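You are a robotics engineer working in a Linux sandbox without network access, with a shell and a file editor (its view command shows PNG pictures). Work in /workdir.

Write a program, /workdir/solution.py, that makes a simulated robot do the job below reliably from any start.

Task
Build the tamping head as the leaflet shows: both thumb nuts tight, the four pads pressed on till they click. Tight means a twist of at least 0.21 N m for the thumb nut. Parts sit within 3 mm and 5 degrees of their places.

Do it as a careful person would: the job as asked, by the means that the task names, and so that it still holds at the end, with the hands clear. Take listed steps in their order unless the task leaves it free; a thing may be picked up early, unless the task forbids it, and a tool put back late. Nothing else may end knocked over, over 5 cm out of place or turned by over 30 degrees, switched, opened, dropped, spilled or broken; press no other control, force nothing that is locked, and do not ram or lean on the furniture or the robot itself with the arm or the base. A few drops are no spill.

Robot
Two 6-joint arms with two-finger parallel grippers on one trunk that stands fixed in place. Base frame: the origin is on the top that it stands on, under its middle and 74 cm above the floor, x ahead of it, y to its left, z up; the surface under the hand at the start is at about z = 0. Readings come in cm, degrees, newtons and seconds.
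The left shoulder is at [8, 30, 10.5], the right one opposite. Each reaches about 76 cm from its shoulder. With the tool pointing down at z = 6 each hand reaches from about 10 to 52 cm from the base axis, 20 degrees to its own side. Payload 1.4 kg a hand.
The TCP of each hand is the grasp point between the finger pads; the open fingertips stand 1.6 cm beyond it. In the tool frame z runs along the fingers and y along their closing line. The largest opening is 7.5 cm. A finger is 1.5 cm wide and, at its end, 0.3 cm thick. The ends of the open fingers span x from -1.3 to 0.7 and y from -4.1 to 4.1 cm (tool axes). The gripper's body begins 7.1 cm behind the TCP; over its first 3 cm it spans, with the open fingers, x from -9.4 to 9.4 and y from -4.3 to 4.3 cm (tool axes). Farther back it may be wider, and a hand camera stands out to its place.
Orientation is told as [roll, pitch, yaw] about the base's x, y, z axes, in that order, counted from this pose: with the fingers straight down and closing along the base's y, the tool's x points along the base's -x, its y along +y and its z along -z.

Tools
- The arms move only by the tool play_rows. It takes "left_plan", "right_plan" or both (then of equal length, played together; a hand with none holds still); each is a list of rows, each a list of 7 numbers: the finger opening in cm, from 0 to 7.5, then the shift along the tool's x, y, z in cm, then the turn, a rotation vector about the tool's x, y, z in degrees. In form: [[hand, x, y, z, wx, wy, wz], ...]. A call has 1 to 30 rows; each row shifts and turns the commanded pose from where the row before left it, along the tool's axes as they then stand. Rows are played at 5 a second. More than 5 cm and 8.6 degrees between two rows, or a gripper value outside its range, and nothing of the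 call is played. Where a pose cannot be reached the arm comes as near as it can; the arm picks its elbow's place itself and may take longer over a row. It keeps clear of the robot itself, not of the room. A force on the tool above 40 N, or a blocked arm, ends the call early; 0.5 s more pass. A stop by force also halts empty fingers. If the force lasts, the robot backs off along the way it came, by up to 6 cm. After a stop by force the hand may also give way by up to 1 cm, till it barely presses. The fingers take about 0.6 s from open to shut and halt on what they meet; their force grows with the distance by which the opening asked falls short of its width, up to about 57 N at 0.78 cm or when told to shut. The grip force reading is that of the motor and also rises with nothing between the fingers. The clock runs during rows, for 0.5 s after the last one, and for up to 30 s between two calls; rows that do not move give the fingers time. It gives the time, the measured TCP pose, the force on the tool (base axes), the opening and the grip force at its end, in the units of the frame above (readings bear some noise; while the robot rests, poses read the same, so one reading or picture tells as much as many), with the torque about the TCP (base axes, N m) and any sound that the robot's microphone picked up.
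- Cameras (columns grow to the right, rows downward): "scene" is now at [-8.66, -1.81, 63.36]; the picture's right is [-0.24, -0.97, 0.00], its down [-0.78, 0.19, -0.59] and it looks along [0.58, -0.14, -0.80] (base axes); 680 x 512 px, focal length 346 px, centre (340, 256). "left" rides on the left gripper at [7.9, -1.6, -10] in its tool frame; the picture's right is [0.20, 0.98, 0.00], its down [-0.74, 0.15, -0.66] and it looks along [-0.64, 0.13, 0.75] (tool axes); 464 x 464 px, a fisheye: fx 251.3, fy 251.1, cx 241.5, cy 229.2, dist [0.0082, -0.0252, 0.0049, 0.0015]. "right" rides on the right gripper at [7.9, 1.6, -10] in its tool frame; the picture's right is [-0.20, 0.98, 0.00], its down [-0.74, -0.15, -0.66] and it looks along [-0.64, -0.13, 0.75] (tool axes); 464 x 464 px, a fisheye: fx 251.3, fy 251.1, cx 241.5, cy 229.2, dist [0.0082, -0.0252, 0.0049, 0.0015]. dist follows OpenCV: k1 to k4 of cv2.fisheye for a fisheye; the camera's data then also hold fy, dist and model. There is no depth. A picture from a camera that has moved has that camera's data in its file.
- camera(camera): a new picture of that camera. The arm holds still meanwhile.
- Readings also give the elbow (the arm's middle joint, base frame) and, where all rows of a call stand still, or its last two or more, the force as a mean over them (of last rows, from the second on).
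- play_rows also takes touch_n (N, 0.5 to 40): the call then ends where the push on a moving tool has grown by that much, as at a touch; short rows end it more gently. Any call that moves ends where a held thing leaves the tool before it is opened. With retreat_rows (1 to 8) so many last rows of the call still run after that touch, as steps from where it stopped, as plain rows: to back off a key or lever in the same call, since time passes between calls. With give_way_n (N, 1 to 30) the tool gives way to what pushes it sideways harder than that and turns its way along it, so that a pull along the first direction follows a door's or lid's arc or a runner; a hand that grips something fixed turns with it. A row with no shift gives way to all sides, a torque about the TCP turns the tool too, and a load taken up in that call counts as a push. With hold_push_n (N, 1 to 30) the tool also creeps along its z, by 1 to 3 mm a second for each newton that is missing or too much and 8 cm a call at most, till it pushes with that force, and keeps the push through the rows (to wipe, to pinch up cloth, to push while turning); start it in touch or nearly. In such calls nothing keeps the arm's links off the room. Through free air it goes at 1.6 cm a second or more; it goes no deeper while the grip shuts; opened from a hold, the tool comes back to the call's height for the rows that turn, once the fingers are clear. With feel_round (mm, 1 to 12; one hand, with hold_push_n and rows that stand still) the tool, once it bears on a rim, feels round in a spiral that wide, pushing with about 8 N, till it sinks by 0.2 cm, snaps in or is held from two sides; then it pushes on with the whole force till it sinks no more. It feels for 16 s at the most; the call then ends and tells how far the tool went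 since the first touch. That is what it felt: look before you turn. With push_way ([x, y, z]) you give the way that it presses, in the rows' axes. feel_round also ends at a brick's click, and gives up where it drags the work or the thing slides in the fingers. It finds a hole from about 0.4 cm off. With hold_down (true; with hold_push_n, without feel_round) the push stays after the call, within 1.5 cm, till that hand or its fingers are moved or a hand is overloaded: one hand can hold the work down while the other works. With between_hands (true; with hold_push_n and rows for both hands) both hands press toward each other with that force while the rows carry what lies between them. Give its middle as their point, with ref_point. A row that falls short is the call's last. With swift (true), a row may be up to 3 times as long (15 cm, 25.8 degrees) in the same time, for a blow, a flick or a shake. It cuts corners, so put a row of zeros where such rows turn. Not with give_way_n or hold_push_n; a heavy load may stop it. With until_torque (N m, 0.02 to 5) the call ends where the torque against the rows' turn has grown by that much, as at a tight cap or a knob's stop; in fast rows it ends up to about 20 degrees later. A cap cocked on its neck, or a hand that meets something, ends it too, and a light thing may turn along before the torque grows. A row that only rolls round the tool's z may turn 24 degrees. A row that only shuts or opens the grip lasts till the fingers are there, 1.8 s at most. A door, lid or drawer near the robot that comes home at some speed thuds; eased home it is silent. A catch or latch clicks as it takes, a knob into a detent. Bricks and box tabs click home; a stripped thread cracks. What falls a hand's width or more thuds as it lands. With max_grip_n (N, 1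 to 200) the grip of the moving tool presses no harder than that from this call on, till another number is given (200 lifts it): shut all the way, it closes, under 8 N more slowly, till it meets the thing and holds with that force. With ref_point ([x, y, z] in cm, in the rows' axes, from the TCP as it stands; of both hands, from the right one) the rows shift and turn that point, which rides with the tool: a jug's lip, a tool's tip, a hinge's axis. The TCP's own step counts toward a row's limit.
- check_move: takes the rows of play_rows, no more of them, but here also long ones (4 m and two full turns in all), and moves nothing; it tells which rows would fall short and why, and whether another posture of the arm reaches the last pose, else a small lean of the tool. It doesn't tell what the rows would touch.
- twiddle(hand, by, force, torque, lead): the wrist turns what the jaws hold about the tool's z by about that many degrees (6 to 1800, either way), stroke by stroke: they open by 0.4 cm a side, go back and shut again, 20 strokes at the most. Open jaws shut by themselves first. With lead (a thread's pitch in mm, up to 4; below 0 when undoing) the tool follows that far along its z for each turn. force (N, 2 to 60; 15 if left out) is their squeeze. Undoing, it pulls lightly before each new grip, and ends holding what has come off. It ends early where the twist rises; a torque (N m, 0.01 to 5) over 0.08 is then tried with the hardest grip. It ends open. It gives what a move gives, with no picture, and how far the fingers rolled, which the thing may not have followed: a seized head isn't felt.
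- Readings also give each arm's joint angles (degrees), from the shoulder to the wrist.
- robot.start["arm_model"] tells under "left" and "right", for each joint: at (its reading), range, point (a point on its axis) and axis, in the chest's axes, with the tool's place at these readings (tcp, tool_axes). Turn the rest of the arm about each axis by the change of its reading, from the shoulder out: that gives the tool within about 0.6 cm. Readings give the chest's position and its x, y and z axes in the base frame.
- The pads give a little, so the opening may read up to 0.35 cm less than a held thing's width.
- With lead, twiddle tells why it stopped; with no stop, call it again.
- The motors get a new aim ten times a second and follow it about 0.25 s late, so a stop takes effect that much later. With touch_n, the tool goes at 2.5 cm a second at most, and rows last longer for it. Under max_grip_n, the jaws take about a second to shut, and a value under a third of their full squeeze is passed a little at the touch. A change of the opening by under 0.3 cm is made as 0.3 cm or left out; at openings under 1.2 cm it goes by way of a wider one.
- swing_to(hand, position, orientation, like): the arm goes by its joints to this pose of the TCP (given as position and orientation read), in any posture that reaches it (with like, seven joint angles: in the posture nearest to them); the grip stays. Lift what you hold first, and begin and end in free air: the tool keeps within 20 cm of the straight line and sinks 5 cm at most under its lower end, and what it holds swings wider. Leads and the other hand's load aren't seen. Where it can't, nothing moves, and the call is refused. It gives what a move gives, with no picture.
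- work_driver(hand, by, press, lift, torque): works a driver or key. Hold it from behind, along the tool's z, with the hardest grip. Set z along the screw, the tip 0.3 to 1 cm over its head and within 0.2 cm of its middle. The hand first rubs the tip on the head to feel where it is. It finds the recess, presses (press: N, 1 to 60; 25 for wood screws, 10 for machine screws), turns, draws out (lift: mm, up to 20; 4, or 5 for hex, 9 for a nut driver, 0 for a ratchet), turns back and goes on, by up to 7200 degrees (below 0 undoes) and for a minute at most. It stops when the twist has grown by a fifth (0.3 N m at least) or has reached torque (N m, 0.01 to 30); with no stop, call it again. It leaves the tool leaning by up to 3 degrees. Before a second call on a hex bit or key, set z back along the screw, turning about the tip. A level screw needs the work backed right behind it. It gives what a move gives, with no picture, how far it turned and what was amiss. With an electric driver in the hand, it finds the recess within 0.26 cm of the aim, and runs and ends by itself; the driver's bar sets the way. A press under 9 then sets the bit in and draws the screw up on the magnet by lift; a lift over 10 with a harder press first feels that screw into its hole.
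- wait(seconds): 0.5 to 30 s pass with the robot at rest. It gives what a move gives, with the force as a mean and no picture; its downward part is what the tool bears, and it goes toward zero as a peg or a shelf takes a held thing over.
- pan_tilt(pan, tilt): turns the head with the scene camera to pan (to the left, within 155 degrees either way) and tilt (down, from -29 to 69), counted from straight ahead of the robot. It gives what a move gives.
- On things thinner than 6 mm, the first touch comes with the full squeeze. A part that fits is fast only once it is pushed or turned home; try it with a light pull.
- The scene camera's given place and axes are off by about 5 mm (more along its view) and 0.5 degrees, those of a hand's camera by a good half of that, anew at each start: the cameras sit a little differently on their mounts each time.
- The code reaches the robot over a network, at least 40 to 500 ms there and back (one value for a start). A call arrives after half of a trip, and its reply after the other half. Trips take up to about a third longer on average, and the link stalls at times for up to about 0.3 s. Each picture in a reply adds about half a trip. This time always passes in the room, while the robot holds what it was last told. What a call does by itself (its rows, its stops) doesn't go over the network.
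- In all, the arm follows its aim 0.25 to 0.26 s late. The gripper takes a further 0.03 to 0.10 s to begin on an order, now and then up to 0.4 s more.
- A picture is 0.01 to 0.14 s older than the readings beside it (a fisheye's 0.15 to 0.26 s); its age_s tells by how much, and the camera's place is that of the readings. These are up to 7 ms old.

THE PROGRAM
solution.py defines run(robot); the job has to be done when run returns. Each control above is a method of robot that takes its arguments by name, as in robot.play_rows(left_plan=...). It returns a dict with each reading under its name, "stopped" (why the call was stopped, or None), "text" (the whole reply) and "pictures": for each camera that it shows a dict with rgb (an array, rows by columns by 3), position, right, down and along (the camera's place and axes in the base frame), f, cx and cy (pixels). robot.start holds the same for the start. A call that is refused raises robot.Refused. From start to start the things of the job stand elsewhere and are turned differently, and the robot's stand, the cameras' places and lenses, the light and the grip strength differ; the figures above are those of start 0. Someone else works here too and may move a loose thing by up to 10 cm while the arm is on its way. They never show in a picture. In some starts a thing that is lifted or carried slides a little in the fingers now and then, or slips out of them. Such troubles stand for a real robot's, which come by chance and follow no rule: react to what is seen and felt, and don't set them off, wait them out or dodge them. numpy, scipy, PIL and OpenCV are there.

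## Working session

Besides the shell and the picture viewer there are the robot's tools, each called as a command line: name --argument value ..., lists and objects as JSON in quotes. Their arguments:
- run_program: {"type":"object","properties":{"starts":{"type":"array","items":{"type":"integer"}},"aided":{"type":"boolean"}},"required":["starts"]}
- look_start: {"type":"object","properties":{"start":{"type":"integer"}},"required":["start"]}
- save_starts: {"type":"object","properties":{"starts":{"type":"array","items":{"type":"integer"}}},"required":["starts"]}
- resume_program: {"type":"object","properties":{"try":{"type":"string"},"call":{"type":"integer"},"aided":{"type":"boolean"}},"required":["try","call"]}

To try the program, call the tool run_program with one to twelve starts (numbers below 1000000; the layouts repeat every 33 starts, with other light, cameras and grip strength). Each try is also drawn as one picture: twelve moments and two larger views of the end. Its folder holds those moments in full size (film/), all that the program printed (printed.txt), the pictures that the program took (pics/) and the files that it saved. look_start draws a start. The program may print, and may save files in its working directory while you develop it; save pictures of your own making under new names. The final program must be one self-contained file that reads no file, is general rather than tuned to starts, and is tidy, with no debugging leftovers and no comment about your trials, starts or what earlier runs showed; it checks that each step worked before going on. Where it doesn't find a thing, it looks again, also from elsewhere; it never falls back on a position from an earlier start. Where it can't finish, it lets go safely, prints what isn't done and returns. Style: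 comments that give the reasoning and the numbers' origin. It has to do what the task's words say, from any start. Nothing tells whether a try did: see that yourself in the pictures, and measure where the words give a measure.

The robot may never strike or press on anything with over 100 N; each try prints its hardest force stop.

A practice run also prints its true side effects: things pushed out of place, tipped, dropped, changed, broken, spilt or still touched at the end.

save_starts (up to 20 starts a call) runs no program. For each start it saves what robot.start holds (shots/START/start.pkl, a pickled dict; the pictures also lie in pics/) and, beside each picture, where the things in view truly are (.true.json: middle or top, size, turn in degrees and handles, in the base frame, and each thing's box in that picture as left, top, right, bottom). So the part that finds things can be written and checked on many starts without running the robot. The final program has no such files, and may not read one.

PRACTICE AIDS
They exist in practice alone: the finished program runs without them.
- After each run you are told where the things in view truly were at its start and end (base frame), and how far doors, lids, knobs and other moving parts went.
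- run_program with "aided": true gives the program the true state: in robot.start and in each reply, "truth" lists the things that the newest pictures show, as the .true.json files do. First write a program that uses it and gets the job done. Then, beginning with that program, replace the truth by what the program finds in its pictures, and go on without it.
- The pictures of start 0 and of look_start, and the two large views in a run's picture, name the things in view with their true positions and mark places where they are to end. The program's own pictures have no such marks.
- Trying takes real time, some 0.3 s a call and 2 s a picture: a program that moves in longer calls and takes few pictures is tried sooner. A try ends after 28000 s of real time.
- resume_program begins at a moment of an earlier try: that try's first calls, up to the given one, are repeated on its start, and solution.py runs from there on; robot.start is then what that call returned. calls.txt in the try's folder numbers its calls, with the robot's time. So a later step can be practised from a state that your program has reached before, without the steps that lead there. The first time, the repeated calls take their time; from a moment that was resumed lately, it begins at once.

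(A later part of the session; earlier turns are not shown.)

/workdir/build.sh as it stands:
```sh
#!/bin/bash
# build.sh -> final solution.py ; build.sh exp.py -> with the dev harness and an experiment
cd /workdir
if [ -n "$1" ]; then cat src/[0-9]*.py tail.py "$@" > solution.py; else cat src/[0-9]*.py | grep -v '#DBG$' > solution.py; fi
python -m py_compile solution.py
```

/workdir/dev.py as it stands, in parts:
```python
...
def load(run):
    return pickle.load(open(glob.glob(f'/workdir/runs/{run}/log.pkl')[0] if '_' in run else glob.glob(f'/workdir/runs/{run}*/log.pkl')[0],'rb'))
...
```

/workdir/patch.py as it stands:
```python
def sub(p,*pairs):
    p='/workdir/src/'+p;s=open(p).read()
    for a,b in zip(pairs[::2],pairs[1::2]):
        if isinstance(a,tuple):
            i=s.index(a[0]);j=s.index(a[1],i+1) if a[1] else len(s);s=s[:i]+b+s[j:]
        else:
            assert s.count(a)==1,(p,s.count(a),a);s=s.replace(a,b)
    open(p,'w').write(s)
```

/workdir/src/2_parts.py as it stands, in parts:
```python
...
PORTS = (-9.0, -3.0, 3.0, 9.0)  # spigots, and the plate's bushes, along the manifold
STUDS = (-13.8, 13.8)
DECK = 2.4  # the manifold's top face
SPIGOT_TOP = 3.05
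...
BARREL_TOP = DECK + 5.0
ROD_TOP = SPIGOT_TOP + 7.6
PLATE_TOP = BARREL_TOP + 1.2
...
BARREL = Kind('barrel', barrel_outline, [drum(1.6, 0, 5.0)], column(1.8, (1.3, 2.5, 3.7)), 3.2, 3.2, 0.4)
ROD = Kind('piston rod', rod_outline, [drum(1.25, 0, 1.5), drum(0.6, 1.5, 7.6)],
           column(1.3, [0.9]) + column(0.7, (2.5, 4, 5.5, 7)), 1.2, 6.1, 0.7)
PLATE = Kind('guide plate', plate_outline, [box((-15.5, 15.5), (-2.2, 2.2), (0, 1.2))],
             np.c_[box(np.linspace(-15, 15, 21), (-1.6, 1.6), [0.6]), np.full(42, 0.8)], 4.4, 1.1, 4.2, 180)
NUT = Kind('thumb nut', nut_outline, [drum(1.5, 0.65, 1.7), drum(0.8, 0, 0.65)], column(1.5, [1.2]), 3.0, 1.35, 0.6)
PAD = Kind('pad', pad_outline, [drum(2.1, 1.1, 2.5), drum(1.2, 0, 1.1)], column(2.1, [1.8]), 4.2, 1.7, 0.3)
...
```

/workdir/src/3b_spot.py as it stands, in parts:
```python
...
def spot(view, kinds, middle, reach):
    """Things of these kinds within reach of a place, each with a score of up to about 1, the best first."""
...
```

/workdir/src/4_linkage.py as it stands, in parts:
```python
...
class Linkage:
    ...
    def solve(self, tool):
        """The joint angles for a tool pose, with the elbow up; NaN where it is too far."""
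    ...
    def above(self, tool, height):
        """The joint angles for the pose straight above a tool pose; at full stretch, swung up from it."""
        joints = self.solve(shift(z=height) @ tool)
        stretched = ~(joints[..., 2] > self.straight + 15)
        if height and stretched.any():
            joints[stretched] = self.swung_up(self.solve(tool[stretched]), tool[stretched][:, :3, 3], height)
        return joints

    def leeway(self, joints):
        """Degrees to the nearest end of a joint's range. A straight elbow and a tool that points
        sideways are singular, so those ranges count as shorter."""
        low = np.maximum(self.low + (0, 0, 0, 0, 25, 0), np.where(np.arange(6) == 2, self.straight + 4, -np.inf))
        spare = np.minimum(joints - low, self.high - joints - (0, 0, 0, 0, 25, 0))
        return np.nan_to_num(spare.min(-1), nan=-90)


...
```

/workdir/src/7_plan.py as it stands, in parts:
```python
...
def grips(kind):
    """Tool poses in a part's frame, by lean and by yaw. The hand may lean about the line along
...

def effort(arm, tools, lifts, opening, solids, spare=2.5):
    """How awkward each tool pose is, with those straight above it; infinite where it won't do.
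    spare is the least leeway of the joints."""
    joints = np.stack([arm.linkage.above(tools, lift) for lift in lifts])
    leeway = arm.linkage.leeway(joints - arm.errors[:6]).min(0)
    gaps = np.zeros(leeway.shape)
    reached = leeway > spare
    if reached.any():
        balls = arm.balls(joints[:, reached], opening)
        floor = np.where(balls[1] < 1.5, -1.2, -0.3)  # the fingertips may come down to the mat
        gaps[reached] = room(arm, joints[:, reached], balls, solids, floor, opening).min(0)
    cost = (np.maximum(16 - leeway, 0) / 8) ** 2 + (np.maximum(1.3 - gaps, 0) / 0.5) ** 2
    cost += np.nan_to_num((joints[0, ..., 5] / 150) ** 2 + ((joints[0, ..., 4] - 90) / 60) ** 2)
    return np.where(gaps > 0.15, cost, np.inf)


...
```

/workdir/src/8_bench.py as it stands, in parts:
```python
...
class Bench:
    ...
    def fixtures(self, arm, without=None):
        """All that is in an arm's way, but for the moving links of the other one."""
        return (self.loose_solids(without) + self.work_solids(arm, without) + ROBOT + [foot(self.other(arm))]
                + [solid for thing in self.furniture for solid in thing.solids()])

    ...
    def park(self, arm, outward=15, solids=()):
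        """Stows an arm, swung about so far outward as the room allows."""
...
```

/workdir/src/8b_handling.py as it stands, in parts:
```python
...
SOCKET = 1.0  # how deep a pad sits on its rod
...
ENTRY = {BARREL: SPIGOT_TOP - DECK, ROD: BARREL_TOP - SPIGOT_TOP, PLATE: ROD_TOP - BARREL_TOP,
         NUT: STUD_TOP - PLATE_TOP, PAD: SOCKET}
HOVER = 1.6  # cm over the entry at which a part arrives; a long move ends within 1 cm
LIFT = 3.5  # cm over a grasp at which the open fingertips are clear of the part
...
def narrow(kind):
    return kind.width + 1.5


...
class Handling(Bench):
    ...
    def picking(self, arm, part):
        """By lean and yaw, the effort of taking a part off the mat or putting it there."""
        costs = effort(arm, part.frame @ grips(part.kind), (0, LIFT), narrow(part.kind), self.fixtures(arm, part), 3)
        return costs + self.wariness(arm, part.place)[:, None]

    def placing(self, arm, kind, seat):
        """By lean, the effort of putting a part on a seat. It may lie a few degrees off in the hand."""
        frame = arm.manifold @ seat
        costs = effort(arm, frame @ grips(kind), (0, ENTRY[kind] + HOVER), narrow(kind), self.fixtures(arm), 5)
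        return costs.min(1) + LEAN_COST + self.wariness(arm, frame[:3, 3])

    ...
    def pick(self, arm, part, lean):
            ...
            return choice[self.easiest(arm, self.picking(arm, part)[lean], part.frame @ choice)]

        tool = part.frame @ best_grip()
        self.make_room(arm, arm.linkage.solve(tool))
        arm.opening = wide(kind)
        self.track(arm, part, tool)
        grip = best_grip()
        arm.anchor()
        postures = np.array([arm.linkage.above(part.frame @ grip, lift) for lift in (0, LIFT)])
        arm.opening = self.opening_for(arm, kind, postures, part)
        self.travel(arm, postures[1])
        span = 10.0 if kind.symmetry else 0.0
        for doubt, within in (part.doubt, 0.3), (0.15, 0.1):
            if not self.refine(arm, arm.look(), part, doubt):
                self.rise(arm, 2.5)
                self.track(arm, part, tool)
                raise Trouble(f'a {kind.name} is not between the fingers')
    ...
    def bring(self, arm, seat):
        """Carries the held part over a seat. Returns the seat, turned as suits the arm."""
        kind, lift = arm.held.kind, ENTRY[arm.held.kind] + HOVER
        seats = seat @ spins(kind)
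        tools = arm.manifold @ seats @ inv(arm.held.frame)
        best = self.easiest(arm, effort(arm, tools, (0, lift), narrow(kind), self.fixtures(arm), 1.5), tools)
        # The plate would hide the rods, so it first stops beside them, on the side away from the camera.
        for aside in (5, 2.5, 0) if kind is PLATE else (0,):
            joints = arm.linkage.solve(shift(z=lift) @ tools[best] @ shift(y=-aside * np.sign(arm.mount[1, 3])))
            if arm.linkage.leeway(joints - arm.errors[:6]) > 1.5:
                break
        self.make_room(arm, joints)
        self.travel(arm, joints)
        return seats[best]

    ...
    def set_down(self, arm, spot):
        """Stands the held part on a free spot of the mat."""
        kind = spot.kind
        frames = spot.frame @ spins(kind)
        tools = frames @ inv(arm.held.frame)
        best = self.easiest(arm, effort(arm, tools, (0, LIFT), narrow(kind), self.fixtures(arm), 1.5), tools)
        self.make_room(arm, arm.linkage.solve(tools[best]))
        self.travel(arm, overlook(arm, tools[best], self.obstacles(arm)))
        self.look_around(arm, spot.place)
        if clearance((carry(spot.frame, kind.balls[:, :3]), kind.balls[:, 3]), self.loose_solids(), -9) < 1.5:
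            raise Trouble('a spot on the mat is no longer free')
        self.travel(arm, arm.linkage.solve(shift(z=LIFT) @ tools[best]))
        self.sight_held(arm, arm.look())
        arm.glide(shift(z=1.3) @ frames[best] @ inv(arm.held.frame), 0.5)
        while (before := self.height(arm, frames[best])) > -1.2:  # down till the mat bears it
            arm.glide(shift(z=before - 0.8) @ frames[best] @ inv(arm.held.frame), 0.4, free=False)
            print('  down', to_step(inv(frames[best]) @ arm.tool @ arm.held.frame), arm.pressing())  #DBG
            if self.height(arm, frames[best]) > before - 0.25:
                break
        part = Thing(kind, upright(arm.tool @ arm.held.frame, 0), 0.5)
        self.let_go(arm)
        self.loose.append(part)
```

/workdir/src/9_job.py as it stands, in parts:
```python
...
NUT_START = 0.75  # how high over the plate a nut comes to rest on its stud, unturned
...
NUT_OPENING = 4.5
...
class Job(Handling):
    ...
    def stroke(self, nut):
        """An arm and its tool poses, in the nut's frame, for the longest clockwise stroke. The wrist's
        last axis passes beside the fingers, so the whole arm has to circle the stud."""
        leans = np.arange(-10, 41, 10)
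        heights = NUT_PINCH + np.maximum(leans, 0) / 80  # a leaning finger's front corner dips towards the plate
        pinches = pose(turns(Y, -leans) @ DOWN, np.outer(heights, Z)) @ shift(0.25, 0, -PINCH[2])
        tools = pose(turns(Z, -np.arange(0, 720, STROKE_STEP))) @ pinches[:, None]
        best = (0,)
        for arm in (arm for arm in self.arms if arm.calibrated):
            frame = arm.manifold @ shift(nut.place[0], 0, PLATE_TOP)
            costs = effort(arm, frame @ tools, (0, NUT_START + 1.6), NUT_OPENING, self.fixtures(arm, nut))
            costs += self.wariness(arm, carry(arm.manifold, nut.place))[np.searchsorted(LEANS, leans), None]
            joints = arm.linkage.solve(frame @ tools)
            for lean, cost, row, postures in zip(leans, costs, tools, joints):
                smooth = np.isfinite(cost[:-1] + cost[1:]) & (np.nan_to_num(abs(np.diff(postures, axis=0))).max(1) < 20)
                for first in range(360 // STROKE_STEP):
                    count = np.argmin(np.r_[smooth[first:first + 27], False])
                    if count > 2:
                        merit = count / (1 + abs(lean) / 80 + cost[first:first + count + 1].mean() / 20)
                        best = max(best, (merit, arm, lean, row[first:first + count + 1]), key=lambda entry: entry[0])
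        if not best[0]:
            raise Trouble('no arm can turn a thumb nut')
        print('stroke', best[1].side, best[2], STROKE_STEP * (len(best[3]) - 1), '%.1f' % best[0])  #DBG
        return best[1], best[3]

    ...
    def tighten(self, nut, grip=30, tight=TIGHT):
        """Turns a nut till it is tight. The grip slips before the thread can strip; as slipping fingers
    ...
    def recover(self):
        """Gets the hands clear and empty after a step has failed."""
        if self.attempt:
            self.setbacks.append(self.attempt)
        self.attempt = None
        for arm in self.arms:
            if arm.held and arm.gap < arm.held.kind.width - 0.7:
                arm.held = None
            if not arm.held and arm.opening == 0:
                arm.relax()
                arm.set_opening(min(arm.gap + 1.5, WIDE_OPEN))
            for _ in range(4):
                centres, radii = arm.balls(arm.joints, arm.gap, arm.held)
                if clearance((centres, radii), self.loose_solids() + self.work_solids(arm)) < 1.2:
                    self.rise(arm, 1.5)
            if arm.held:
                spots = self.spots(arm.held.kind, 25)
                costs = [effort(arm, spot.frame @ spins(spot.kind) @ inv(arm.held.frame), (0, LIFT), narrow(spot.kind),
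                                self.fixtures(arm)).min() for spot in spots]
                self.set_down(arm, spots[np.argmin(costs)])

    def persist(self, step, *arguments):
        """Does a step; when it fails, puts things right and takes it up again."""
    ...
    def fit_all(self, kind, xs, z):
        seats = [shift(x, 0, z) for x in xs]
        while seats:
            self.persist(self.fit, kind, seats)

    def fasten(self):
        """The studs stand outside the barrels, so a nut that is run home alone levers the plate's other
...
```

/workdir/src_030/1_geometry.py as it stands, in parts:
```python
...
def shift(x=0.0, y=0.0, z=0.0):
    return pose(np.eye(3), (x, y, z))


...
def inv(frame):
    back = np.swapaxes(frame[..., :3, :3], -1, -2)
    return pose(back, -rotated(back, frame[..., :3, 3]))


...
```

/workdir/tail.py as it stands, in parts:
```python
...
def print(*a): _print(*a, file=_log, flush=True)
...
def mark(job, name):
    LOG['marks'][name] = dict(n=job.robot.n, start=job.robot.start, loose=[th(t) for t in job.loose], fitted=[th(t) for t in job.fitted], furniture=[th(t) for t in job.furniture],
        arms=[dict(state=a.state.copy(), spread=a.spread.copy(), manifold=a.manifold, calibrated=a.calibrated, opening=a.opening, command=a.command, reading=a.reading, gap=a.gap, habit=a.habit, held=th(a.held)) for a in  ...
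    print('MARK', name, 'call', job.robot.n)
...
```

```bash
cd /workdir && python - <<'E'
from patch import sub
sub('7_plan.py',("def effort(","    leeway = arm.linkage.leeway(joints - arm.errors[:6]).min(0)"),'''def effort(arm, tools, lift, opening, solids, spare, guided=True):
    """How awkward each tool pose is, along with the one a lift above it; infinite where it won't do.
    spare is the least leeway of the joints. A guided part has to move straight up and down."""
    lifted = arm.linkage.solve(shift(z=lift) @ tools) if guided else arm.linkage.above(tools, lift)
    joints = np.stack([arm.linkage.solve(tools), lifted])
''')
sub('4_linkage.py',"if height and stretched.any():","if stretched.any():")
sub('8b_handling.py',"grips(part.kind), (0, LIFT), narrow(part.kind), self.fixtures(arm, part), 3)","grips(part.kind), LIFT, narrow(part.kind), self.fixtures(arm, part), 3, False)",
"(0, ENTRY[kind] + HOVER), narrow","ENTRY[kind] + HOVER, narrow","effort(arm, tools, (0, lift), narrow","effort(arm, tools, lift, narrow",
"effort(arm, tools, (0, LIFT), narrow","effort(arm, tools, LIFT, narrow",
"np.array([arm.linkage.above(part.frame @ grip, lift) for lift in (0, LIFT)])","np.array([arm.linkage.solve(part.frame @ grip), arm.linkage.above(part.frame @ grip, LIFT)])")
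sub('9_job.py',"(0, NUT_START + 1.6), NUT_OPENING, self.fixtures(arm, nut))","NUT_START + 1.6, NUT_OPENING, self.fixtures(arm, nut), 2.5)",
"""inv(arm.held.frame), (0, LIFT), narrow(spot.kind),
                                self.fixtures(arm)).min()""","""inv(arm.held.frame), LIFT, narrow(spot.kind),
                                self.fixtures(arm), 2.5).min()""")
E
cat > t.py <<'E'
from dev import *
F=pickle.load(open('furn2.pkl','rb'))
print(F[5][0][0])
E
export OMP_NUM_THREADS=1 OPENBLAS_NUM_THREADS=1; (timeout 560 python dry.py 15 3 > v/d1.txt 2>&1 &  timeout 560 python dry.py 24 25 6 > v/d2.txt 2>&1; wait); cat v/d1.txt v/d2.txt | cut -c1-200;grep plan v/dry15.txt | cut -c1-90; grep -B2 HIT v/dry3.txt v/dry6.txt | cut -c1-120
```

```text
15 ok plans 18 max 14 strokes ['216', '208'] rows 2864 48s []
3 ok plans 15 max 7 strokes ['216', '200'] rows 2477 31s ["HIT -0.19 ['fit', 'pick', 'pick', 'travel', 'follow', '", "HIT -0.19 ['pick', 'pick', 'settle', 'glide', 'follow',", "HIT -0.12 ['persist', '
24 ok plans 17 max 7 strokes ['216', '160'] rows 2742 39s []
25 ok plans 15 max 10 strokes ['216', '160'] rows 2752 41s ["HIT -0.90 ['pick', 'pick', 'rise', 'glide', 'follow', '"]
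6 ok plans 15 max 6 strokes ['216', '216'] rows 2365 28s ["HIT -0.59 ['pick', 'pick', 'rise', 'glide', 'follow', '"]
plan barrel 0.3 left [38.8 40.1] 10 2
plan barrel 5.0 left [70.4 45.6] 50 [16.  2.  0.]
plan barrel 0.1 left [16.  2.] 10 1
plan barrel 5.6 left [74.8 14.7] 60 [ 14. -10.   0.]
plan barrel 0.2 left [ 14. -10.] 10 0
plan barrel 13.7 left [79.6 30.4] 67 [ 14. -14.   0.]
plan barrel 0.2 left [ 14. -14.] 10 0
plan piston rod 2.2 left [57.7 18.9] 20 3
plan piston rod 2.2 left [50.2 21.7] 20 2
plan piston rod 2.2 left [47.4 46.7] 20 1
plan piston rod 2.3 left [24.5 31.3] 20 0
plan guide plate 1.5 right [32.6 21.2] 30 0
plan thumb nut 3.7 right [12.5  8.7] 0 0
plan thumb nut 4.7 left [36.9 -9.3] 10 0
plan pad 0.3 right [ 34.4 -20.3] 10 0
plan pad 0.3 right [47.3 -1. ] 20 1
plan pad 0.5 right [15.3 21.4] 20 0
plan pad 1.1 right [ 6.8 -7.9] 30 0
v/dry3.txt-  press 6 [ 0.97 -0.68 -1.8  -3.27 -4.45 -0.05] 0
v/dry3.txt-plan pad 6.6 left [ 12.8 -22.4] 30 0
v/dry3.txt:HIT -0.19 ['fit', 'pick', 'pick', 'travel', 'follow', '<lambda>']
v/dry3.txt:HIT -0.19 ['pick', 'pick', 'settle', 'glide', 'follow', '<lambda>']
v/dry3.txt:HIT -0.12 ['persist', 'fit', 'pick', 'pick', 'lower', '<lambda>']
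v/dry3.txt-  picked [-0. -0.  0.  0.  0. -0.] 4.08 231
v/dry3.txt:HIT -0.43 ['pick', 'pick', 'rise', 'glide', 'follow', '<lambda>']
v/dry3.txt:HIT -0.30 ['fit', 'join', 'bring', 'travel', 'follow', '<lambda>']
--
v/dry6.txt-plan guide plate 0.8 right [13.2 -7.9] 20 0
v/dry6.txt-  picked [ 0.01 -0.    0.01 -0.01  0.02  0.  ] 4.28 136
v/dry6.txt:HIT -0.59 ['pick', 'pick', 'rise', 'glide', 'follow', '<lambda>']
```

```bash
cd /workdir && cat > e1.py <<'E'
def main(robot):
    job=Job(robot)
    job.persist(job.get_ready)
    for kind,xs,z in ((BARREL,PORTS,DECK),(ROD,PORTS,SPIGOT_TOP),(PLATE,[0],BARREL_TOP),(NUT,STUDS,PLATE_TOP)):
        job.fit_all(kind,xs,z)
    job.fasten()
    try: job.fit_all(PAD,PORTS,ROD_TOP-SOCKET)
    except Trouble: job.recover()
    if int(robot.start['pictures']['scene']['f']*10)%2:
        nut=next(t for t in job.fitted if t.kind is NUT)
        for g in (38,46,57): print('STRIP TEST',g);job.tighten(nut,g,9)
    for a in job.arms: job.park(a)
    mark(job,'end')
E
./build.sh e1.py
```

```text
(no output)
```

run_program --starts '[0,1,2,5,7,10,13,15,17,22,24,28]'

```text
start 0: the program ran to its end; ended at 1997 s after 879 calls; force stops 0; side effects: none; picture: runs/032_start0/film.png
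truly, at the start (base frame, cm): air manifold middle [32.7, -12.9, 5.0], turned -88.0 degrees; cylinder barrel middle [27.3, 13.0, 2.5], turned 71.0 degrees; piston rod middle [46.0, -6.0, 3.8], turned -93.0 degrees; cylinder barrel middle [24.7, 20.1, 2.5], turned -67.0 degrees; piston rod middle [59.8, 10.8, 3.8], turned -145.0 degrees; cylinder barrel middle [47.6, -0.9, 2.5], turned -129.0 degrees; piston rod middle [19.9, 14.7, 3.8], turned -167.0 degrees; cylinder barrel middle [54.3, 17.6, 2.5], turned -174.0 degrees; piston rod middle [47.6, 6.5, 3.8], turned -158.0 degrees; guide plate middle [19.9, -17.8, 0.6], turned -110.0 degrees; tamping pad middle [47.4, -44.7, 1.3], turned 23.0 degrees; tamping pad middle [34.1, -49.2, 1.3], turned -152.0 degrees; tamping pad middle [47.4, -20.1, 1.3], turned -72.0 degrees; tamping pad middle [24.1, -38.0, 1.3], turned 120.0 degrees; thumb nut middle [38.9, -32.8, 0.9], turned 21.0 degrees; thumb nut middle [43.2, -12.7, 0.9], turned 131.0 degrees
truly, at the end (base frame, cm): air manifold middle [32.7, -12.9, 5.0], turned -88.0 degrees; cylinder barrel middle [32.4, -3.9, 4.9], turned 48.0 degrees; piston rod middle [32.8, -15.9, 6.8], turned -101.0 degrees; cylinder barrel middle [32.8, -15.9, 4.9], turned -116.0 degrees; piston rod middle [33.0, -21.9, 6.8], turned -143.0 degrees; cylinder barrel middle [33.0, -21.9, 4.9], turned -107.0 degrees; piston rod middle [32.7, -9.9, 6.8], turned 155.0 degrees; cylinder barrel middle [32.7, -9.9, 4.9], turned 138.0 degrees; piston rod middle [32.5, -3.9, 6.8], turned -177.0 degrees; guide plate middle [32.7, -12.9, 8.0], turned -88.0 degrees; tamping pad middle [47.4, -20.2, 1.3], turned -72.0 degrees; tamping pad middle [24.0, -37.9, 1.3], turned 120.0 degrees; thumb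 nut middle [33.2, -26.6, 9.4], turned -16.0 degrees; thumb nut middle [32.3, 0.8, 9.4], turned 96.0 degrees
ok last ['end'] troubles 9 real 3000

start 1: the program ran to its end; ended at 1797 s after 784 calls; force stops 0; side effects: none; picture: runs/032_start1/film.png
truly, at the start (base frame, cm): air manifold middle [42.2, -21.4, 5.0], turned 69.0 degrees; cylinder barrel middle [30.8, 16.3, 2.5], turned 105.0 degrees; piston rod middle [23.1, 1.9, 3.8], turned 40.0 degrees; cylinder barrel middle [29.5, -2.6, 2.5], turned -141.0 degrees; piston rod middle [16.1, 8.1, 3.8], turned 131.0 degrees; cylinder barrel middle [59.7, 3.1, 2.5], turned 77.0 degrees; piston rod middle [32.6, 9.4, 3.8], turned -52.0 degrees; cylinder barrel middle [5.0, -7.3, 2.5], turned -25.0 degrees; piston rod middle [34.1, 2.6, 3.8], turned -90.0 degrees; guide plate middle [16.1, -16.1, 0.6], turned -4.0 degrees; tamping pad middle [21.3, -26.4, 1.3], turned 16.0 degrees; tamping pad middle [23.8, -52.9, 1.3], turned 45.0 degrees; tamping pad middle [46.2, -48.7, 1.3], turned 125.0 degrees; tamping pad middle [37.9, -51.6, 1.3], turned 18.0 degrees; thumb nut middle [27.9, -41.5, 0.9], turned 61.0 degrees; thumb nut middle [39.4, -43.1, 0.9], turned 146.0 degrees
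truly, at the end (base frame, cm): air manifold middle [42.2, -21.4, 5.0], turned 70.0 degrees; cylinder barrel middle [45.3, -12.9, 4.9], turned 73.0 degrees; piston rod middle [41.1, -24.2, 6.8], turned -20.0 degrees; cylinder barrel middle [41.1, -24.2, 4.9], turned 177.0 degrees; piston rod middle [43.2, -18.6, 6.8], turned 70.0 degrees; cylinder barrel middle [43.2, -18.6, 4.9], turned 116.0 degrees; piston rod middle [45.3, -12.9, 6.8], turned -84.0 degrees; cylinder barrel middle [39.1, -29.8, 4.9], turned -77.0 degrees; piston rod middle [39.1, -29.7, 6.8], turned -142.0 degrees; guide plate middle [42.2, -21.3, 8.0], turned 69.0 degrees; tamping pad middle [21.3, -26.4, 1.3], turned 16.0 degrees; tamping pad middle [23.8, -52.8, 1.3], turned 45.0 degrees; tamping pad middle [46.2, -48.7, 1.3], turned 125.0 degrees; tamping pad middle [38.0, -51.5, 1.3], turned 18.0 degrees; thumb nut middle [37.4, -34.2, 9.4], turned 30.0 degrees; thumb nut middle [47.0, -8.5, 9.4], turned 151.0 degrees
ok last ['end'] troubles 9 real 2924

start 2: the program ran to its end; ended at 1832 s after 854 calls; force stops 0; side effects: none; picture: runs/032_start2/film.png
truly, at the start (base frame, cm): air manifold middle [33.4, -12.6, 5.0], turned -129.0 degrees; cylinder barrel middle [56.3, 19.4, 2.5], turned 37.0 degrees; piston rod middle [26.1, 18.8, 3.8], turned -126.0 degrees; cylinder barrel middle [22.5, 10.4, 2.5], turned 4.0 degrees; piston rod middle [33.2, 13.6, 3.8], turned 34.0 degrees; cylinder barrel middle [15.7, 13.3, 2.5], turned -171.0 degrees; piston rod middle [57.7, 3.1, 3.8], turned 26.0 degrees; cylinder barrel middle [48.0, 7.6, 2.5], turned -49.0 degrees; piston rod middle [34.5, 31.3, 3.8], turned -8.0 degrees; guide plate middle [12.8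, -7.2, 0.6], turned 95.0 degrees; tamping pad middle [30.6, -35.7, 1.3], turned -81.0 degrees; tamping pad middle [41.6, -54.1, 1.3], turned 54.0 degrees; tamping pad middle [20.8, -38.8, 1.3], turned 0.0 degrees; tamping pad middle [23.7, -53.3, 1.3], turned 45.0 degrees; thumb nut middle [37.0, -35.0, 0.9], turned -9.0 degrees; thumb nut middle [35.0, -44.1, 0.9], turned 142.0 degrees
truly, at the end (base frame, cm): air manifold middle [33.4, -12.6, 5.0], turned -129.0 degrees; cylinder barrel middle [27.6, -19.6, 4.9], turned -62.0 degrees; piston rod middle [35.3, -10.3, 6.8], turned -164.0 degrees; cylinder barrel middle [31.4, -14.9, 4.9], turned -33.0 degrees; piston rod middle [31.4, -14.9, 6.8], turned 6.0 degrees; cylinder barrel middle [35.3, -10.3, 4.9], turned 145.0 degrees; piston rod middle [27.6, -19.6, 6.8], turned 1.0 degrees; cylinder barrel middle [39.1, -5.7, 4.9], turned -54.0 degrees; piston rod middle [39.1, -5.7, 6.8], turned -57.0 degrees; guide plate middle [33.4, -12.6, 8.0], turned 51.0 degrees; tamping pad middle [30.6, -35.7, 1.3], turned -81.0 degrees; tamping pad middle [41.6, -54.1, 1.3], turned 54.0 degrees; tamping pad middle [20.8, -38.8, 1.3], turned 0.0 degrees; tamping pad middle [23.7, -53.3, 1.3], turned 45.0 degrees; thumb nut middle [24.7, -23.2, 9.5], turned 13.0 degrees; thumb nut middle [42.1, -2.0, 9.4], turned 178.0 degrees
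Trouble('the fingers slipped off a thumb nut') last ['trouble854'] troubles 10 real 3330

start 5: the program ran to its end; ended at 2450 s after 1109 calls; force stops 0; side effects: none; picture: runs/032_start5/film.png
truly, at the start (base frame, cm): air manifold middle [32.8, -5.9, 5.0], turned -87.0 degrees; cylinder barrel middle [50.1, 11.9, 2.5], turned 124.0 degrees; piston rod middle [47.7, 27.2, 3.8], turned 111.0 degrees; cylinder barrel middle [24.1, 22.6, 2.5], turned -90.0 degrees; piston rod middle [19.7, 9.9, 3.8], turned -65.0 degrees; cylinder barrel middle [49.8, 0.9, 2.5], turned -157.0 degrees; cylinder barrel middle [32.6, 36.4, 2.5], turned -78.0 degrees; piston rod middle [44.5, -7.6, 3.8], turned -132.0 degrees; guide plate middle [11.0, 2.1, 0.6], turned 101.0 degrees; tamping pad middle [37.8, -28.0, 1.3], turned -148.0 degrees; tamping pad middle [22.0, -14.0, 1.3], turned -124.0 degrees; tamping pad middle [45.8, -17.6, 1.3], turned 103.0 degrees; tamping pad middle [26.8, -25.8, 1.3], turned 14.0 degrees; thumb nut middle [43.7, -0.8, 0.9], turned 53.0 degrees; thumb nut middle [41.8, -42.3, 0.9], turned 35.0 degrees; piston holder middle [41.0, 27.0, 0.8], turned -90.0 degrees
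truly, at the end (base frame, cm): air manifold middle [32.8, -5.9, 5.0], turned -87.0 degrees; cylinder barrel middle [33.0, -8.9, 4.9], turned 98.0 degrees; piston rod middle [32.3, 3.1, 6.8], turned 82.0 degrees; cylinder barrel middle [33.3, -14.9, 4.9], turned -163.0 degrees; piston rod middle [33.3, -14.9, 6.8], turned -103.0 degrees; cylinder barrel middle [32.7, -2.9, 4.9], turned -145.0 degrees; piston rod middle [32.7, -2.9, 6.8], turned 27.0 degrees; cylinder barrel middle [32.3, 3.1, 4.9], turned -156.0 degrees; piston rod middle [33.0, -8.8, 6.8], turned -130.0 degrees; guide plate middle [32.8, -5.9, 8.0], turned 94.0 degrees; tamping pad middle [37.8, -28.2, 1.3], turned -148.0 degrees; tamping pad middle [13.3, -14.2, 1.3], turned -113.0 degrees; tamping pad middle [45.8, -17.6, 1.3], turned 103.0 degrees; tamping pad middle [26.8, -25.7, 1.3], turned 14.0 degrees; thumb nut middle [32.0, 7.8, 9.4], turned 27.0 degrees; thumb nut middle [33.6, -19.6, 9.5], turned 77.0 degrees
Trouble('the fingers slipped off a thumb nut') last ['trouble1066'] troubles 15 real 4293

start 7: the program ran to its end; ended at 1769 s after 779 calls; force stops 0; side effects: none; picture: runs/032_start7/film.png
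truly, at the start (base frame, cm): air manifold middle [38.4, -14.8, 5.0], turned -90.0 degrees; cylinder barrel middle [20.0, 7.8, 2.5], turned 101.0 degrees; piston rod middle [27.6, 12.8, 3.8], turned -36.0 degrees; cylinder barrel middle [11.4, 0.4, 2.5], turned -18.0 degrees; piston rod middle [31.4, -15.1, 3.8], turned -73.0 degrees; cylinder barrel middle [10.3, 13.1, 2.5], turned 46.0 degrees; piston rod middle [31.6, 27.3, 3.8], turned 54.0 degrees; cylinder barrel middle [51.2, 26.6, 2.5], turned 126.0 degrees; piston rod middle [51.2, 9.2, 3.8], turned -37.0 degrees; guide plate middle [23.9, -12.8, 0.6], turned -87.0 degrees; tamping pad middle [12.5, -9.0, 1.3], turned 175.0 degrees; tamping pad middle [33.3, -52.9, 1.3], turned -73.0 degrees; tamping pad middle [13.5, -23.4, 1.3], turned -65.0 degrees; tamping pad middle [22.1, -39.1, 1.3], turned 156.0 degrees; thumb nut middle [34.5, -35.2, 0.9], turned 147.0 degrees; thumb nut middle [40.0, -34.9, 0.9], turned -174.0 degrees
truly, at the end (base frame, cm): air manifold middle [38.4, -14.8, 5.0], turned -90.0 degrees; cylinder barrel middle [38.4, -11.8, 4.9], turned 61.0 degrees; piston rod middle [38.4, -17.7, 6.8], turned -76.0 degrees; cylinder barrel middle [38.4, -17.8, 4.9], turned 1.0 degrees; cylinder barrel middle [38.4, -23.7, 4.9], turned 37.0 degrees; piston rod middle [38.4, -11.8, 6.8], turned 12.0 degrees; cylinder barrel middle [38.4, -5.8, 4.9], turned 55.0 degrees; piston rod middle [38.4, -5.8, 6.8], turned -57.0 degrees; guide plate middle [38.4, -14.7, 8.0], turned -90.0 degrees; tamping pad middle [12.4, -8.9, 1.3], turned 174.0 degrees; tamping pad middle [33.3, -53.0, 1.3], turned -73.0 degrees; tamping pad middle [13.5, -23.4, 1.3], turned -65.0 degrees; tamping pad middle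 [22.0, -39.2, 1.3], turned 157.0 degrees; thumb nut middle [38.5, -1.1, 9.5], turned 99.0 degrees
ok last ['end'] troubles 8 real 2738

start 10: the program ran to its end; ended at 1790 s after 815 calls; force stops 0; side effects: none; picture: runs/032_start10/film.png
truly, at the start (base frame, cm): air manifold middle [30.8, -0.5, 5.0], turned -89.0 degrees; cylinder barrel middle [15.9, -0.8, 2.5], turned -9.0 degrees; piston rod middle [42.0, 12.7, 3.8], turned -140.0 degrees; cylinder barrel middle [49.2, 31.0, 2.5], turned 81.0 degrees; piston rod middle [44.2, 7.1, 3.8], turned -93.0 degrees; cylinder barrel middle [9.8, -6.0, 2.5], turned 116.0 degrees; piston rod middle [51.5, -2.3, 3.8], turned 136.0 degrees; cylinder barrel middle [28.8, 34.2, 2.5], turned -18.0 degrees; piston rod middle [12.4, 17.5, 3.8], turned 146.0 degrees; guide plate middle [23.0, -2.0, 0.6], turned -90.0 degrees; tamping pad middle [36.6, -27.7, 1.3], turned -163.0 degrees; tamping pad middle [21.1, -24.1, 1.3], turned -98.0 degrees; tamping pad middle [43.6, -1.2, 1.3], turned 164.0 degrees; tamping pad middle [39.1, -21.0, 1.3], turned 179.0 degrees; thumb nut middle [48.4, -40.1, 0.9], turned -47.0 degrees; thumb nut middle [28.6, -31.8, 0.9], turned 17.0 degrees
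truly, at the end (base frame, cm): air manifold middle [30.8, -0.5, 5.0], turned -89.0 degrees; cylinder barrel middle [30.7, 2.5, 4.9], turned -26.0 degrees; piston rod middle [30.6, 8.6, 6.8], turned -149.0 degrees; cylinder barrel middle [30.6, 8.6, 4.9], turned 12.0 degrees; piston rod middle [30.7, 2.5, 6.8], turned -112.0 degrees; cylinder barrel middle [30.9, -9.5, 4.9], turned 177.0 degrees; piston rod middle [30.9, -9.5, 6.8], turned 145.0 degrees; cylinder barrel middle [30.8, -3.5, 4.9], turned -89.0 degrees; piston rod middle [30.8, -3.5, 6.8], turned 136.0 degrees; guide plate middle [30.7, -0.4, 8.0], turned -89.0 degrees; tamping pad middle [36.6, -27.6, 1.3], turned -163.0 degrees; tamping pad middle [21.1, -24.1, 1.3], turned -98.0 degrees; tamping pad middle [43.5, -1.1, 1.3], turned 162.0 degrees; tamping pad middle [39.0, -20.9, 1.3], turned 179.0 degrees; thumb nut middle [31.0, -14.2, 9.4], turned -46.0 degrees; thumb nut middle [30.5, 13.2, 9.4], turned 58.0 degrees
ok last ['end'] troubles 9 real 2828

start 13: the program ran to its end; ended at 555 s after 226 calls; force stops 0; side effects: none; picture: runs/032_start13/film.png
truly, at the start (base frame, cm): air manifold middle [38.1, 12.8, 5.0], turned -133.0 degrees; cylinder barrel middle [40.0, 37.1, 2.5], turned -148.0 degrees; piston rod middle [57.0, 52.5, 3.8], turned -64.0 degrees; cylinder barrel middle [60.4, 15.7, 2.5], turned -75.0 degrees; piston rod middle [66.0, 20.4, 3.8], turned -51.0 degrees; cylinder barrel middle [54.5, 32.8, 2.5], turned -38.0 degrees; piston rod middle [48.6, 12.8, 3.8], turned 30.0 degrees; cylinder barrel middle [47.1, 36.3, 2.5], turned 63.0 degrees; piston rod middle [79.2, 25.9, 3.8], turned 95.0 degrees; guide plate middle [24.7, 19.6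, 0.6], turned -123.0 degrees; tamping pad middle [45.3, 5.6, 1.3], turned -100.0 degrees; tamping pad middle [18.8, -8.0, 1.3], turned 85.0 degrees; tamping pad middle [28.7, -9.6, 1.3], turned 24.0 degrees; tamping pad middle [22.3, -19.1, 1.3], turned 1.0 degrees; thumb nut middle [22.5, -0.3, 0.9], turned 22.0 degrees; thumb nut middle [14.8, -1.1, 0.9], turned -50.0 degrees
truly, at the end (base frame, cm): air manifold middle [38.1, 12.8, 5.0], turned -133.0 degrees; cylinder barrel middle [32.0, 6.2, 4.9], turned -141.0 degrees; piston rod middle [40.2, 15.0, 6.8], turned -117.0 degrees; cylinder barrel middle [44.2, 19.4, 4.9], turned -27.0 degrees; piston rod middle [66.3, 20.1, 3.8], turned -51.0 degrees; cylinder barrel middle [36.1, 10.6, 4.9], turned -21.0 degrees; piston rod middle [36.1, 10.6, 6.8], turned 16.0 degrees; cylinder barrel middle [40.2, 15.0, 4.9], turned 30.0 degrees; piston rod middle [79.2, 25.9, 3.8], turned 95.0 degrees; guide plate middle [24.7, 19.6, 0.6], turned -123.0 degrees; tamping pad middle [45.3, 5.6, 1.3], turned -100.0 degrees; tamping pad middle [18.8, -8.0, 1.3], turned 85.0 degrees; tamping pad middle [28.7, -9.6, 1.3], turned 24.0 degrees; tamping pad middle [22.3, -19.1, 1.3], turned 1.0 degrees; thumb nut middle [22.5, -0.3, 0.9], turned 22.0 degrees; thumb nut middle [14.8, -1.1, 0.9], turned -50.0 degrees
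Trouble('no arm can get a piston rod to its place') last ['trouble226'] troubles 2 real 736

start 15: the program ran to its end; ended at 318 s after 126 calls; force stops 0; side effects: none; picture: runs/032_start15/film.png
truly, at the start (base frame, cm): air manifold middle [31.3, 3.1, 5.0], turned 55.0 degrees; cylinder barrel middle [74.8, 14.7, 2.5], turned -116.0 degrees; piston rod middle [57.7, 18.9, 3.8], turned 7.0 degrees; cylinder barrel middle [70.4, 45.6, 2.5], turned -72.0 degrees; piston rod middle [50.2, 21.7, 3.8], turned -52.0 degrees; cylinder barrel middle [79.6, 30.4, 2.5], turned -101.0 degrees; piston rod middle [47.4, 46.7, 3.8], turned -175.0 degrees; cylinder barrel middle [38.8, 40.1, 2.5], turned 89.0 degrees; piston rod middle [24.5, 31.3, 3.8], turned 140.0 degrees; guide plate middle [32.6, 21.2, 0.6], turned -135.0 degrees; tamping pad middle [47.3, -1.0, 1.3], turned -125.0 degrees; tamping pad middle [34.4, -20.3, 1.3], turned 68.0 degrees; tamping pad middle [6.8, -7.9, 1.3], turned 58.0 degrees; tamping pad middle [15.3, 21.4, 1.3], turned -119.0 degrees; thumb nut middle [12.5, 8.7, 0.9], turned 22.0 degrees; thumb nut middle [36.9, -9.3, 0.9], turned -123.0 degrees
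truly, at the end (base frame, cm): air manifold middle [31.3, 3.1, 5.0], turned 55.0 degrees; cylinder barrel middle [74.8, 14.7, 2.5], turned -116.0 degrees; piston rod middle [57.7, 18.9, 3.8], turned 7.0 degrees; cylinder barrel middle [29.7, 0.7, 4.9], turned 173.0 degrees; piston rod middle [50.2, 21.7, 3.8], turned -52.0 degrees; cylinder barrel middle [79.6, 30.4, 2.5], turned -101.0 degrees; cylinder barrel middle [33.0, 5.6, 4.9], turned 37.0 degrees; piston rod middle [24.5, 31.3, 3.8], turned 140.0 degrees; guide plate middle [32.6, 21.2, 0.6], turned -135.0 degrees; tamping pad middle [47.3, -1.0, 1.3], turned -125.0 degrees; tamping pad middle [34.4, -20.3, 1.3], turned 68.0 degrees; tamping pad middle [6.8, -7.9, 1.3], turned 58.0 degrees; tamping pad middle [15.3, 21.4, 1.3], turned -119.0 degrees; thumb nut middle [12.5, 8.7, 0.9], turned 22.0 degrees; thumb nut middle [36.9, -9.3, 0.9], turned -123.0 degrees; piston holder middle [65.8, 29.0, 0.8], turned -135.0 degrees
Trouble('no arm can get a barrel to its place') last ['trouble126'] troubles 1 real 457

start 17: the program ran to its end; ended at 478 s after 157 calls; force stops 0; side effects: none; picture: runs/032_start17/film.png
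truly, at the start (base frame, cm): air manifold middle [37.5, -16.3, 5.0], turned 127.0 degrees; cylinder barrel middle [6.4, 5.4, 2.5], turned -108.0 degrees; piston rod middle [22.8, 30.5, 3.8], turned 100.0 degrees; cylinder barrel middle [13.0, 1.7, 2.5], turned 58.0 degrees; piston rod middle [4.7, -17.3, 3.8], turned 170.0 degrees; cylinder barrel middle [-0.6, 15.7, 2.5], turned -57.0 degrees; piston rod middle [39.9, -5.2, 3.8], turned -130.0 degrees; cylinder barrel middle [-5.8, -6.9, 2.5], turned 17.0 degrees; piston rod middle [35.7, 0.0, 3.8], turned -35.0 degrees; guide plate middle [23.7, -18.0, 0.6], turned -48.0 degrees; tamping pad middle [59.1, -43.4, 1.3], turned 55.0 degrees; tamping pad middle [24.8, -33.0, 1.3], turned -96.0 degrees; tamping pad middle [53.4, -33.2, 1.3], turned 130.0 degrees; tamping pad middle [61.6, -31.7, 1.3], turned 146.0 degrees; thumb nut middle [40.1, -36.1, 0.9], turned -10.0 degrees; thumb nut middle [53.1, -15.3, 0.9], turned 150.0 degrees
truly, at the end (base frame, cm): air manifold middle [37.5, -16.3, 5.0], turned 127.0 degrees; cylinder barrel middle [6.4, 5.4, 2.5], turned -108.0 degrees; piston rod middle [22.8, 30.5, 3.8], turned 100.0 degrees; cylinder barrel middle [35.7, -13.9, 4.9], turned 4.0 degrees; cylinder barrel middle [32.2, -9.0, 4.9], turned -8.0 degrees; piston rod middle [39.9, -5.2, 3.8], turned -130.0 degrees; cylinder barrel middle [39.3, -18.7, 4.9], turned 172.0 degrees; piston rod middle [35.7, 0.0, 3.8], turned -35.0 degrees; guide plate middle [23.7, -18.0, 0.6], turned -48.0 degrees; tamping pad middle [59.1, -43.4, 1.3], turned 55.0 degrees; tamping pad middle [24.8, -33.0, 1.3], turned -96.0 degrees; tamping pad middle [53.4, -33.2, 1.3], turned 130.0 degrees; tamping pad middle [61.6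, -31.7, 1.3], turned 146.0 degrees; thumb nut middle [40.1, -36.1, 0.9], turned -10.0 degrees; thumb nut middle [53.1, -15.3, 0.9], turned 150.0 degrees; leaflet middle [56.4, 6.1, 13.3], turned -44.0 degrees
Trouble('no arm can get a barrel to its place') last ['trouble157'] troubles 2 real 593

start 22: the program ran to its end; ended at 2191 s after 951 calls; force stops 0; side effects: none; picture: runs/032_start22/film.png
truly, at the start (base frame, cm): air manifold middle [35.0, -12.9, 5.0], turned 139.0 degrees; cylinder barrel middle [39.4, -4.3, 2.5], turned -129.0 degrees; piston rod middle [10.8, 16.0, 3.8], turned -73.0 degrees; cylinder barrel middle [9.5, -9.0, 2.5], turned -5.0 degrees; piston rod middle [5.5, -14.7, 3.8], turned -42.0 degrees; cylinder barrel middle [15.9, 25.9, 2.5], turned -178.0 degrees; piston rod middle [18.8, 3.8, 3.8], turned 46.0 degrees; cylinder barrel middle [42.3, 1.6, 2.5], turned -147.0 degrees; piston rod middle [46.0, -13.0, 3.8], turned 176.0 degrees; guide plate middle [25.5, -24.1, 0.6], turned -42.0 degrees; tamping pad middle [75.3, -38.1, 1.3], turned 176.0 degrees; tamping pad middle [53.3, -24.7, 1.3], turned 146.0 degrees; tamping pad middle [61.5, -28.8, 1.3], turned -15.0 degrees; tamping pad middle [67.3, -34.4, 1.3], turned 7.0 degrees; thumb nut middle [61.3, -51.8, 0.9], turned -136.0 degrees; piston holder middle [24.0, 12.7, 0.8], turned -45.0 degrees
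truly, at the end (base frame, cm): air manifold middle [34.9, -12.9, 5.0], turned 139.0 degrees; cylinder barrel middle [32.7, -10.9, 4.9], turned 169.0 degrees; piston rod middle [41.7, -18.9, 6.8], turned -113.0 degrees; cylinder barrel middle [37.2, -14.9, 4.9], turned -56.0 degrees; piston rod middle [32.7, -10.9, 6.8], turned -93.0 degrees; cylinder barrel middle [28.2, -7.0, 4.9], turned 119.0 degrees; piston rod middle [28.2, -7.0, 6.8], turned 25.0 degrees; cylinder barrel middle [41.7, -18.9, 4.9], turned 134.0 degrees; piston rod middle [37.1, -14.9, 6.8], turned -174.0 degrees; guide plate middle [34.9, -12.9, 8.0], turned -41.0 degrees; tamping pad middle [75.3, -38.1, 1.3], turned 176.0 degrees; tamping pad middle [53.3, -24.6, 1.3], turned 150.0 degrees; tamping pad middle [61.5, -28.5, 1.3], turned -15.0 degrees; tamping pad middle [67.3, -34.4, 1.3], turned 7.0 degrees; thumb nut middle [24.7, -3.8, 9.4], turned -118.0 degrees; thumb nut middle [45.2, -21.9, 9.4], turned -117.0 degrees
ok last ['end'] troubles 9 real 3603

start 24: the program ran to its end; ended at 2210 s after 982 calls; force stops 0; side effects: none; picture: runs/032_start24/film.png
truly, at the start (base frame, cm): air manifold middle [35.2, 7.9, 5.0], turned -137.0 degrees; cylinder barrel middle [38.7, 50.9, 2.5], turned -74.0 degrees; piston rod middle [29.6, 31.8, 3.8], turned 133.0 degrees; cylinder barrel middle [47.8, 36.3, 2.5], turned -54.0 degrees; piston rod middle [55.3, 7.8, 3.8], turned -111.0 degrees; cylinder barrel middle [75.2, 17.2, 2.5], turned -56.0 degrees; piston rod middle [69.7, 35.8, 3.8], turned 102.0 degrees; cylinder barrel middle [56.3, 40.4, 2.5], turned 147.0 degrees; piston rod middle [48.3, 21.8, 3.8], turned -172.0 degrees; guide plate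 middle [31.5, 19.9, 0.6], turned 38.0 degrees; tamping pad middle [23.8, -27.0, 1.3], turned -83.0 degrees; tamping pad middle [19.6, -10.4, 1.3], turned -171.0 degrees; tamping pad middle [29.5, -11.3, 1.3], turned -100.0 degrees; tamping pad middle [13.6, 3.2, 1.3], turned -59.0 degrees; thumb nut middle [15.1, -15.6, 0.9], turned -50.0 degrees; thumb nut middle [40.8, -6.9, 0.9], turned 109.0 degrees
truly, at the end (base frame, cm): air manifold middle [35.2, 7.9, 5.0], turned -137.0 degrees; cylinder barrel middle [33.1, 5.8, 4.9], turned -151.0 degrees; piston rod middle [37.4, 9.9, 6.8], turned 95.0 degrees; cylinder barrel middle [37.4, 9.9, 4.9], turned -49.0 degrees; piston rod middle [28.7, 1.6, 6.8], turned -136.0 degrees; cylinder barrel middle [28.7, 1.7, 4.9], turned -82.0 degrees; piston rod middle [33.1, 5.8, 6.8], turned 55.0 degrees; cylinder barrel middle [41.8, 14.0, 4.9], turned 139.0 degrees; piston rod middle [41.8, 14.0, 6.8], turned -177.0 degrees; guide plate middle [35.2, 7.8, 8.1], turned 43.0 degrees; tamping pad middle [23.8, -27.0, 1.3], turned -83.0 degrees; tamping pad middle [19.6, -10.5, 1.3], turned -171.0 degrees; tamping pad middle [29.6, -11.4, 1.3], turned -99.0 degrees; tamping pad middle [13.7, 3.2, 1.3], turned -59.0 degrees; thumb nut middle [45.2, 17.3, 9.8], turned -164.0 degrees; thumb nut middle [25.3, -1.6, 9.4], turned -55.0 degrees
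ok last ['end'] troubles 12 real 3275

start 28: the program ran to its end; ended at 1925 s after 834 calls; force stops 0; side effects: none; picture: runs/032_start28/film.png
truly, at the start (base frame, cm): air manifold middle [31.5, -22.8, 5.0], turned -92.0 degrees; cylinder barrel middle [7.4, -6.6, 2.5], turned 144.0 degrees; piston rod middle [28.7, 25.2, 3.8], turned -10.0 degrees; cylinder barrel middle [41.5, -8.5, 2.5], turned 79.0 degrees; piston rod middle [30.3, -0.6, 3.8], turned 112.0 degrees; cylinder barrel middle [40.1, -17.8, 2.5], turned 63.0 degrees; piston rod middle [48.4, 3.1, 3.8], turned 120.0 degrees; cylinder barrel middle [26.4, 16.6, 2.5], turned 79.0 degrees; piston rod middle [12.7, 13.0, 3.8], turned 155.0 degrees; guide plate middle [23.0, -22.0, 0.6], turned -90.0 degrees; tamping pad middle [14.5, -25.5, 1.3], turned -168.0 degrees; tamping pad middle [31.0, -44.7, 1.3], turned -20.0 degrees; tamping pad middle [57.4, -47.6, 1.3], turned 62.0 degrees; thumb nut middle [42.6, -24.4, 0.9], turned 32.0 degrees; thumb nut middle [32.2, -58.0, 0.9], turned -32.0 degrees; piston holder middle [41.0, 7.0, 0.8], turned -90.0 degrees
truly, at the end (base frame, cm): air manifold middle [31.5, -22.8, 5.0], turned -92.0 degrees; cylinder barrel middle [31.1, -31.8, 4.9], turned 83.0 degrees; piston rod middle [31.9, -13.8, 6.8], turned -62.0 degrees; cylinder barrel middle [31.6, -19.9, 4.9], turned 86.0 degrees; piston rod middle [31.1, -31.8, 6.8], turned 49.0 degrees; cylinder barrel middle [31.4, -25.8, 4.9], turned 50.0 degrees; piston rod middle [31.6, -19.9, 6.8], turned 99.0 degrees; cylinder barrel middle [31.9, -13.8, 4.9], turned 68.0 degrees; piston rod middle [31.4, -25.8, 6.8], turned 82.0 degrees; guide plate middle [31.6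, -22.8, 8.0], turned -92.0 degrees; tamping pad middle [14.5, -25.5, 1.3], turned -168.0 degrees; tamping pad middle [16.3, -38.4, 1.3], turned -168.0 degrees; tamping pad middle [30.8, -44.7, 1.3], turned -20.0 degrees; thumb nut middle [32.0, -9.1, 9.4], turned 52.0 degrees; thumb nut middle [31.0, -36.5, 9.4], turned -58.0 degrees
ok last ['end'] troubles 11 real 2990
```

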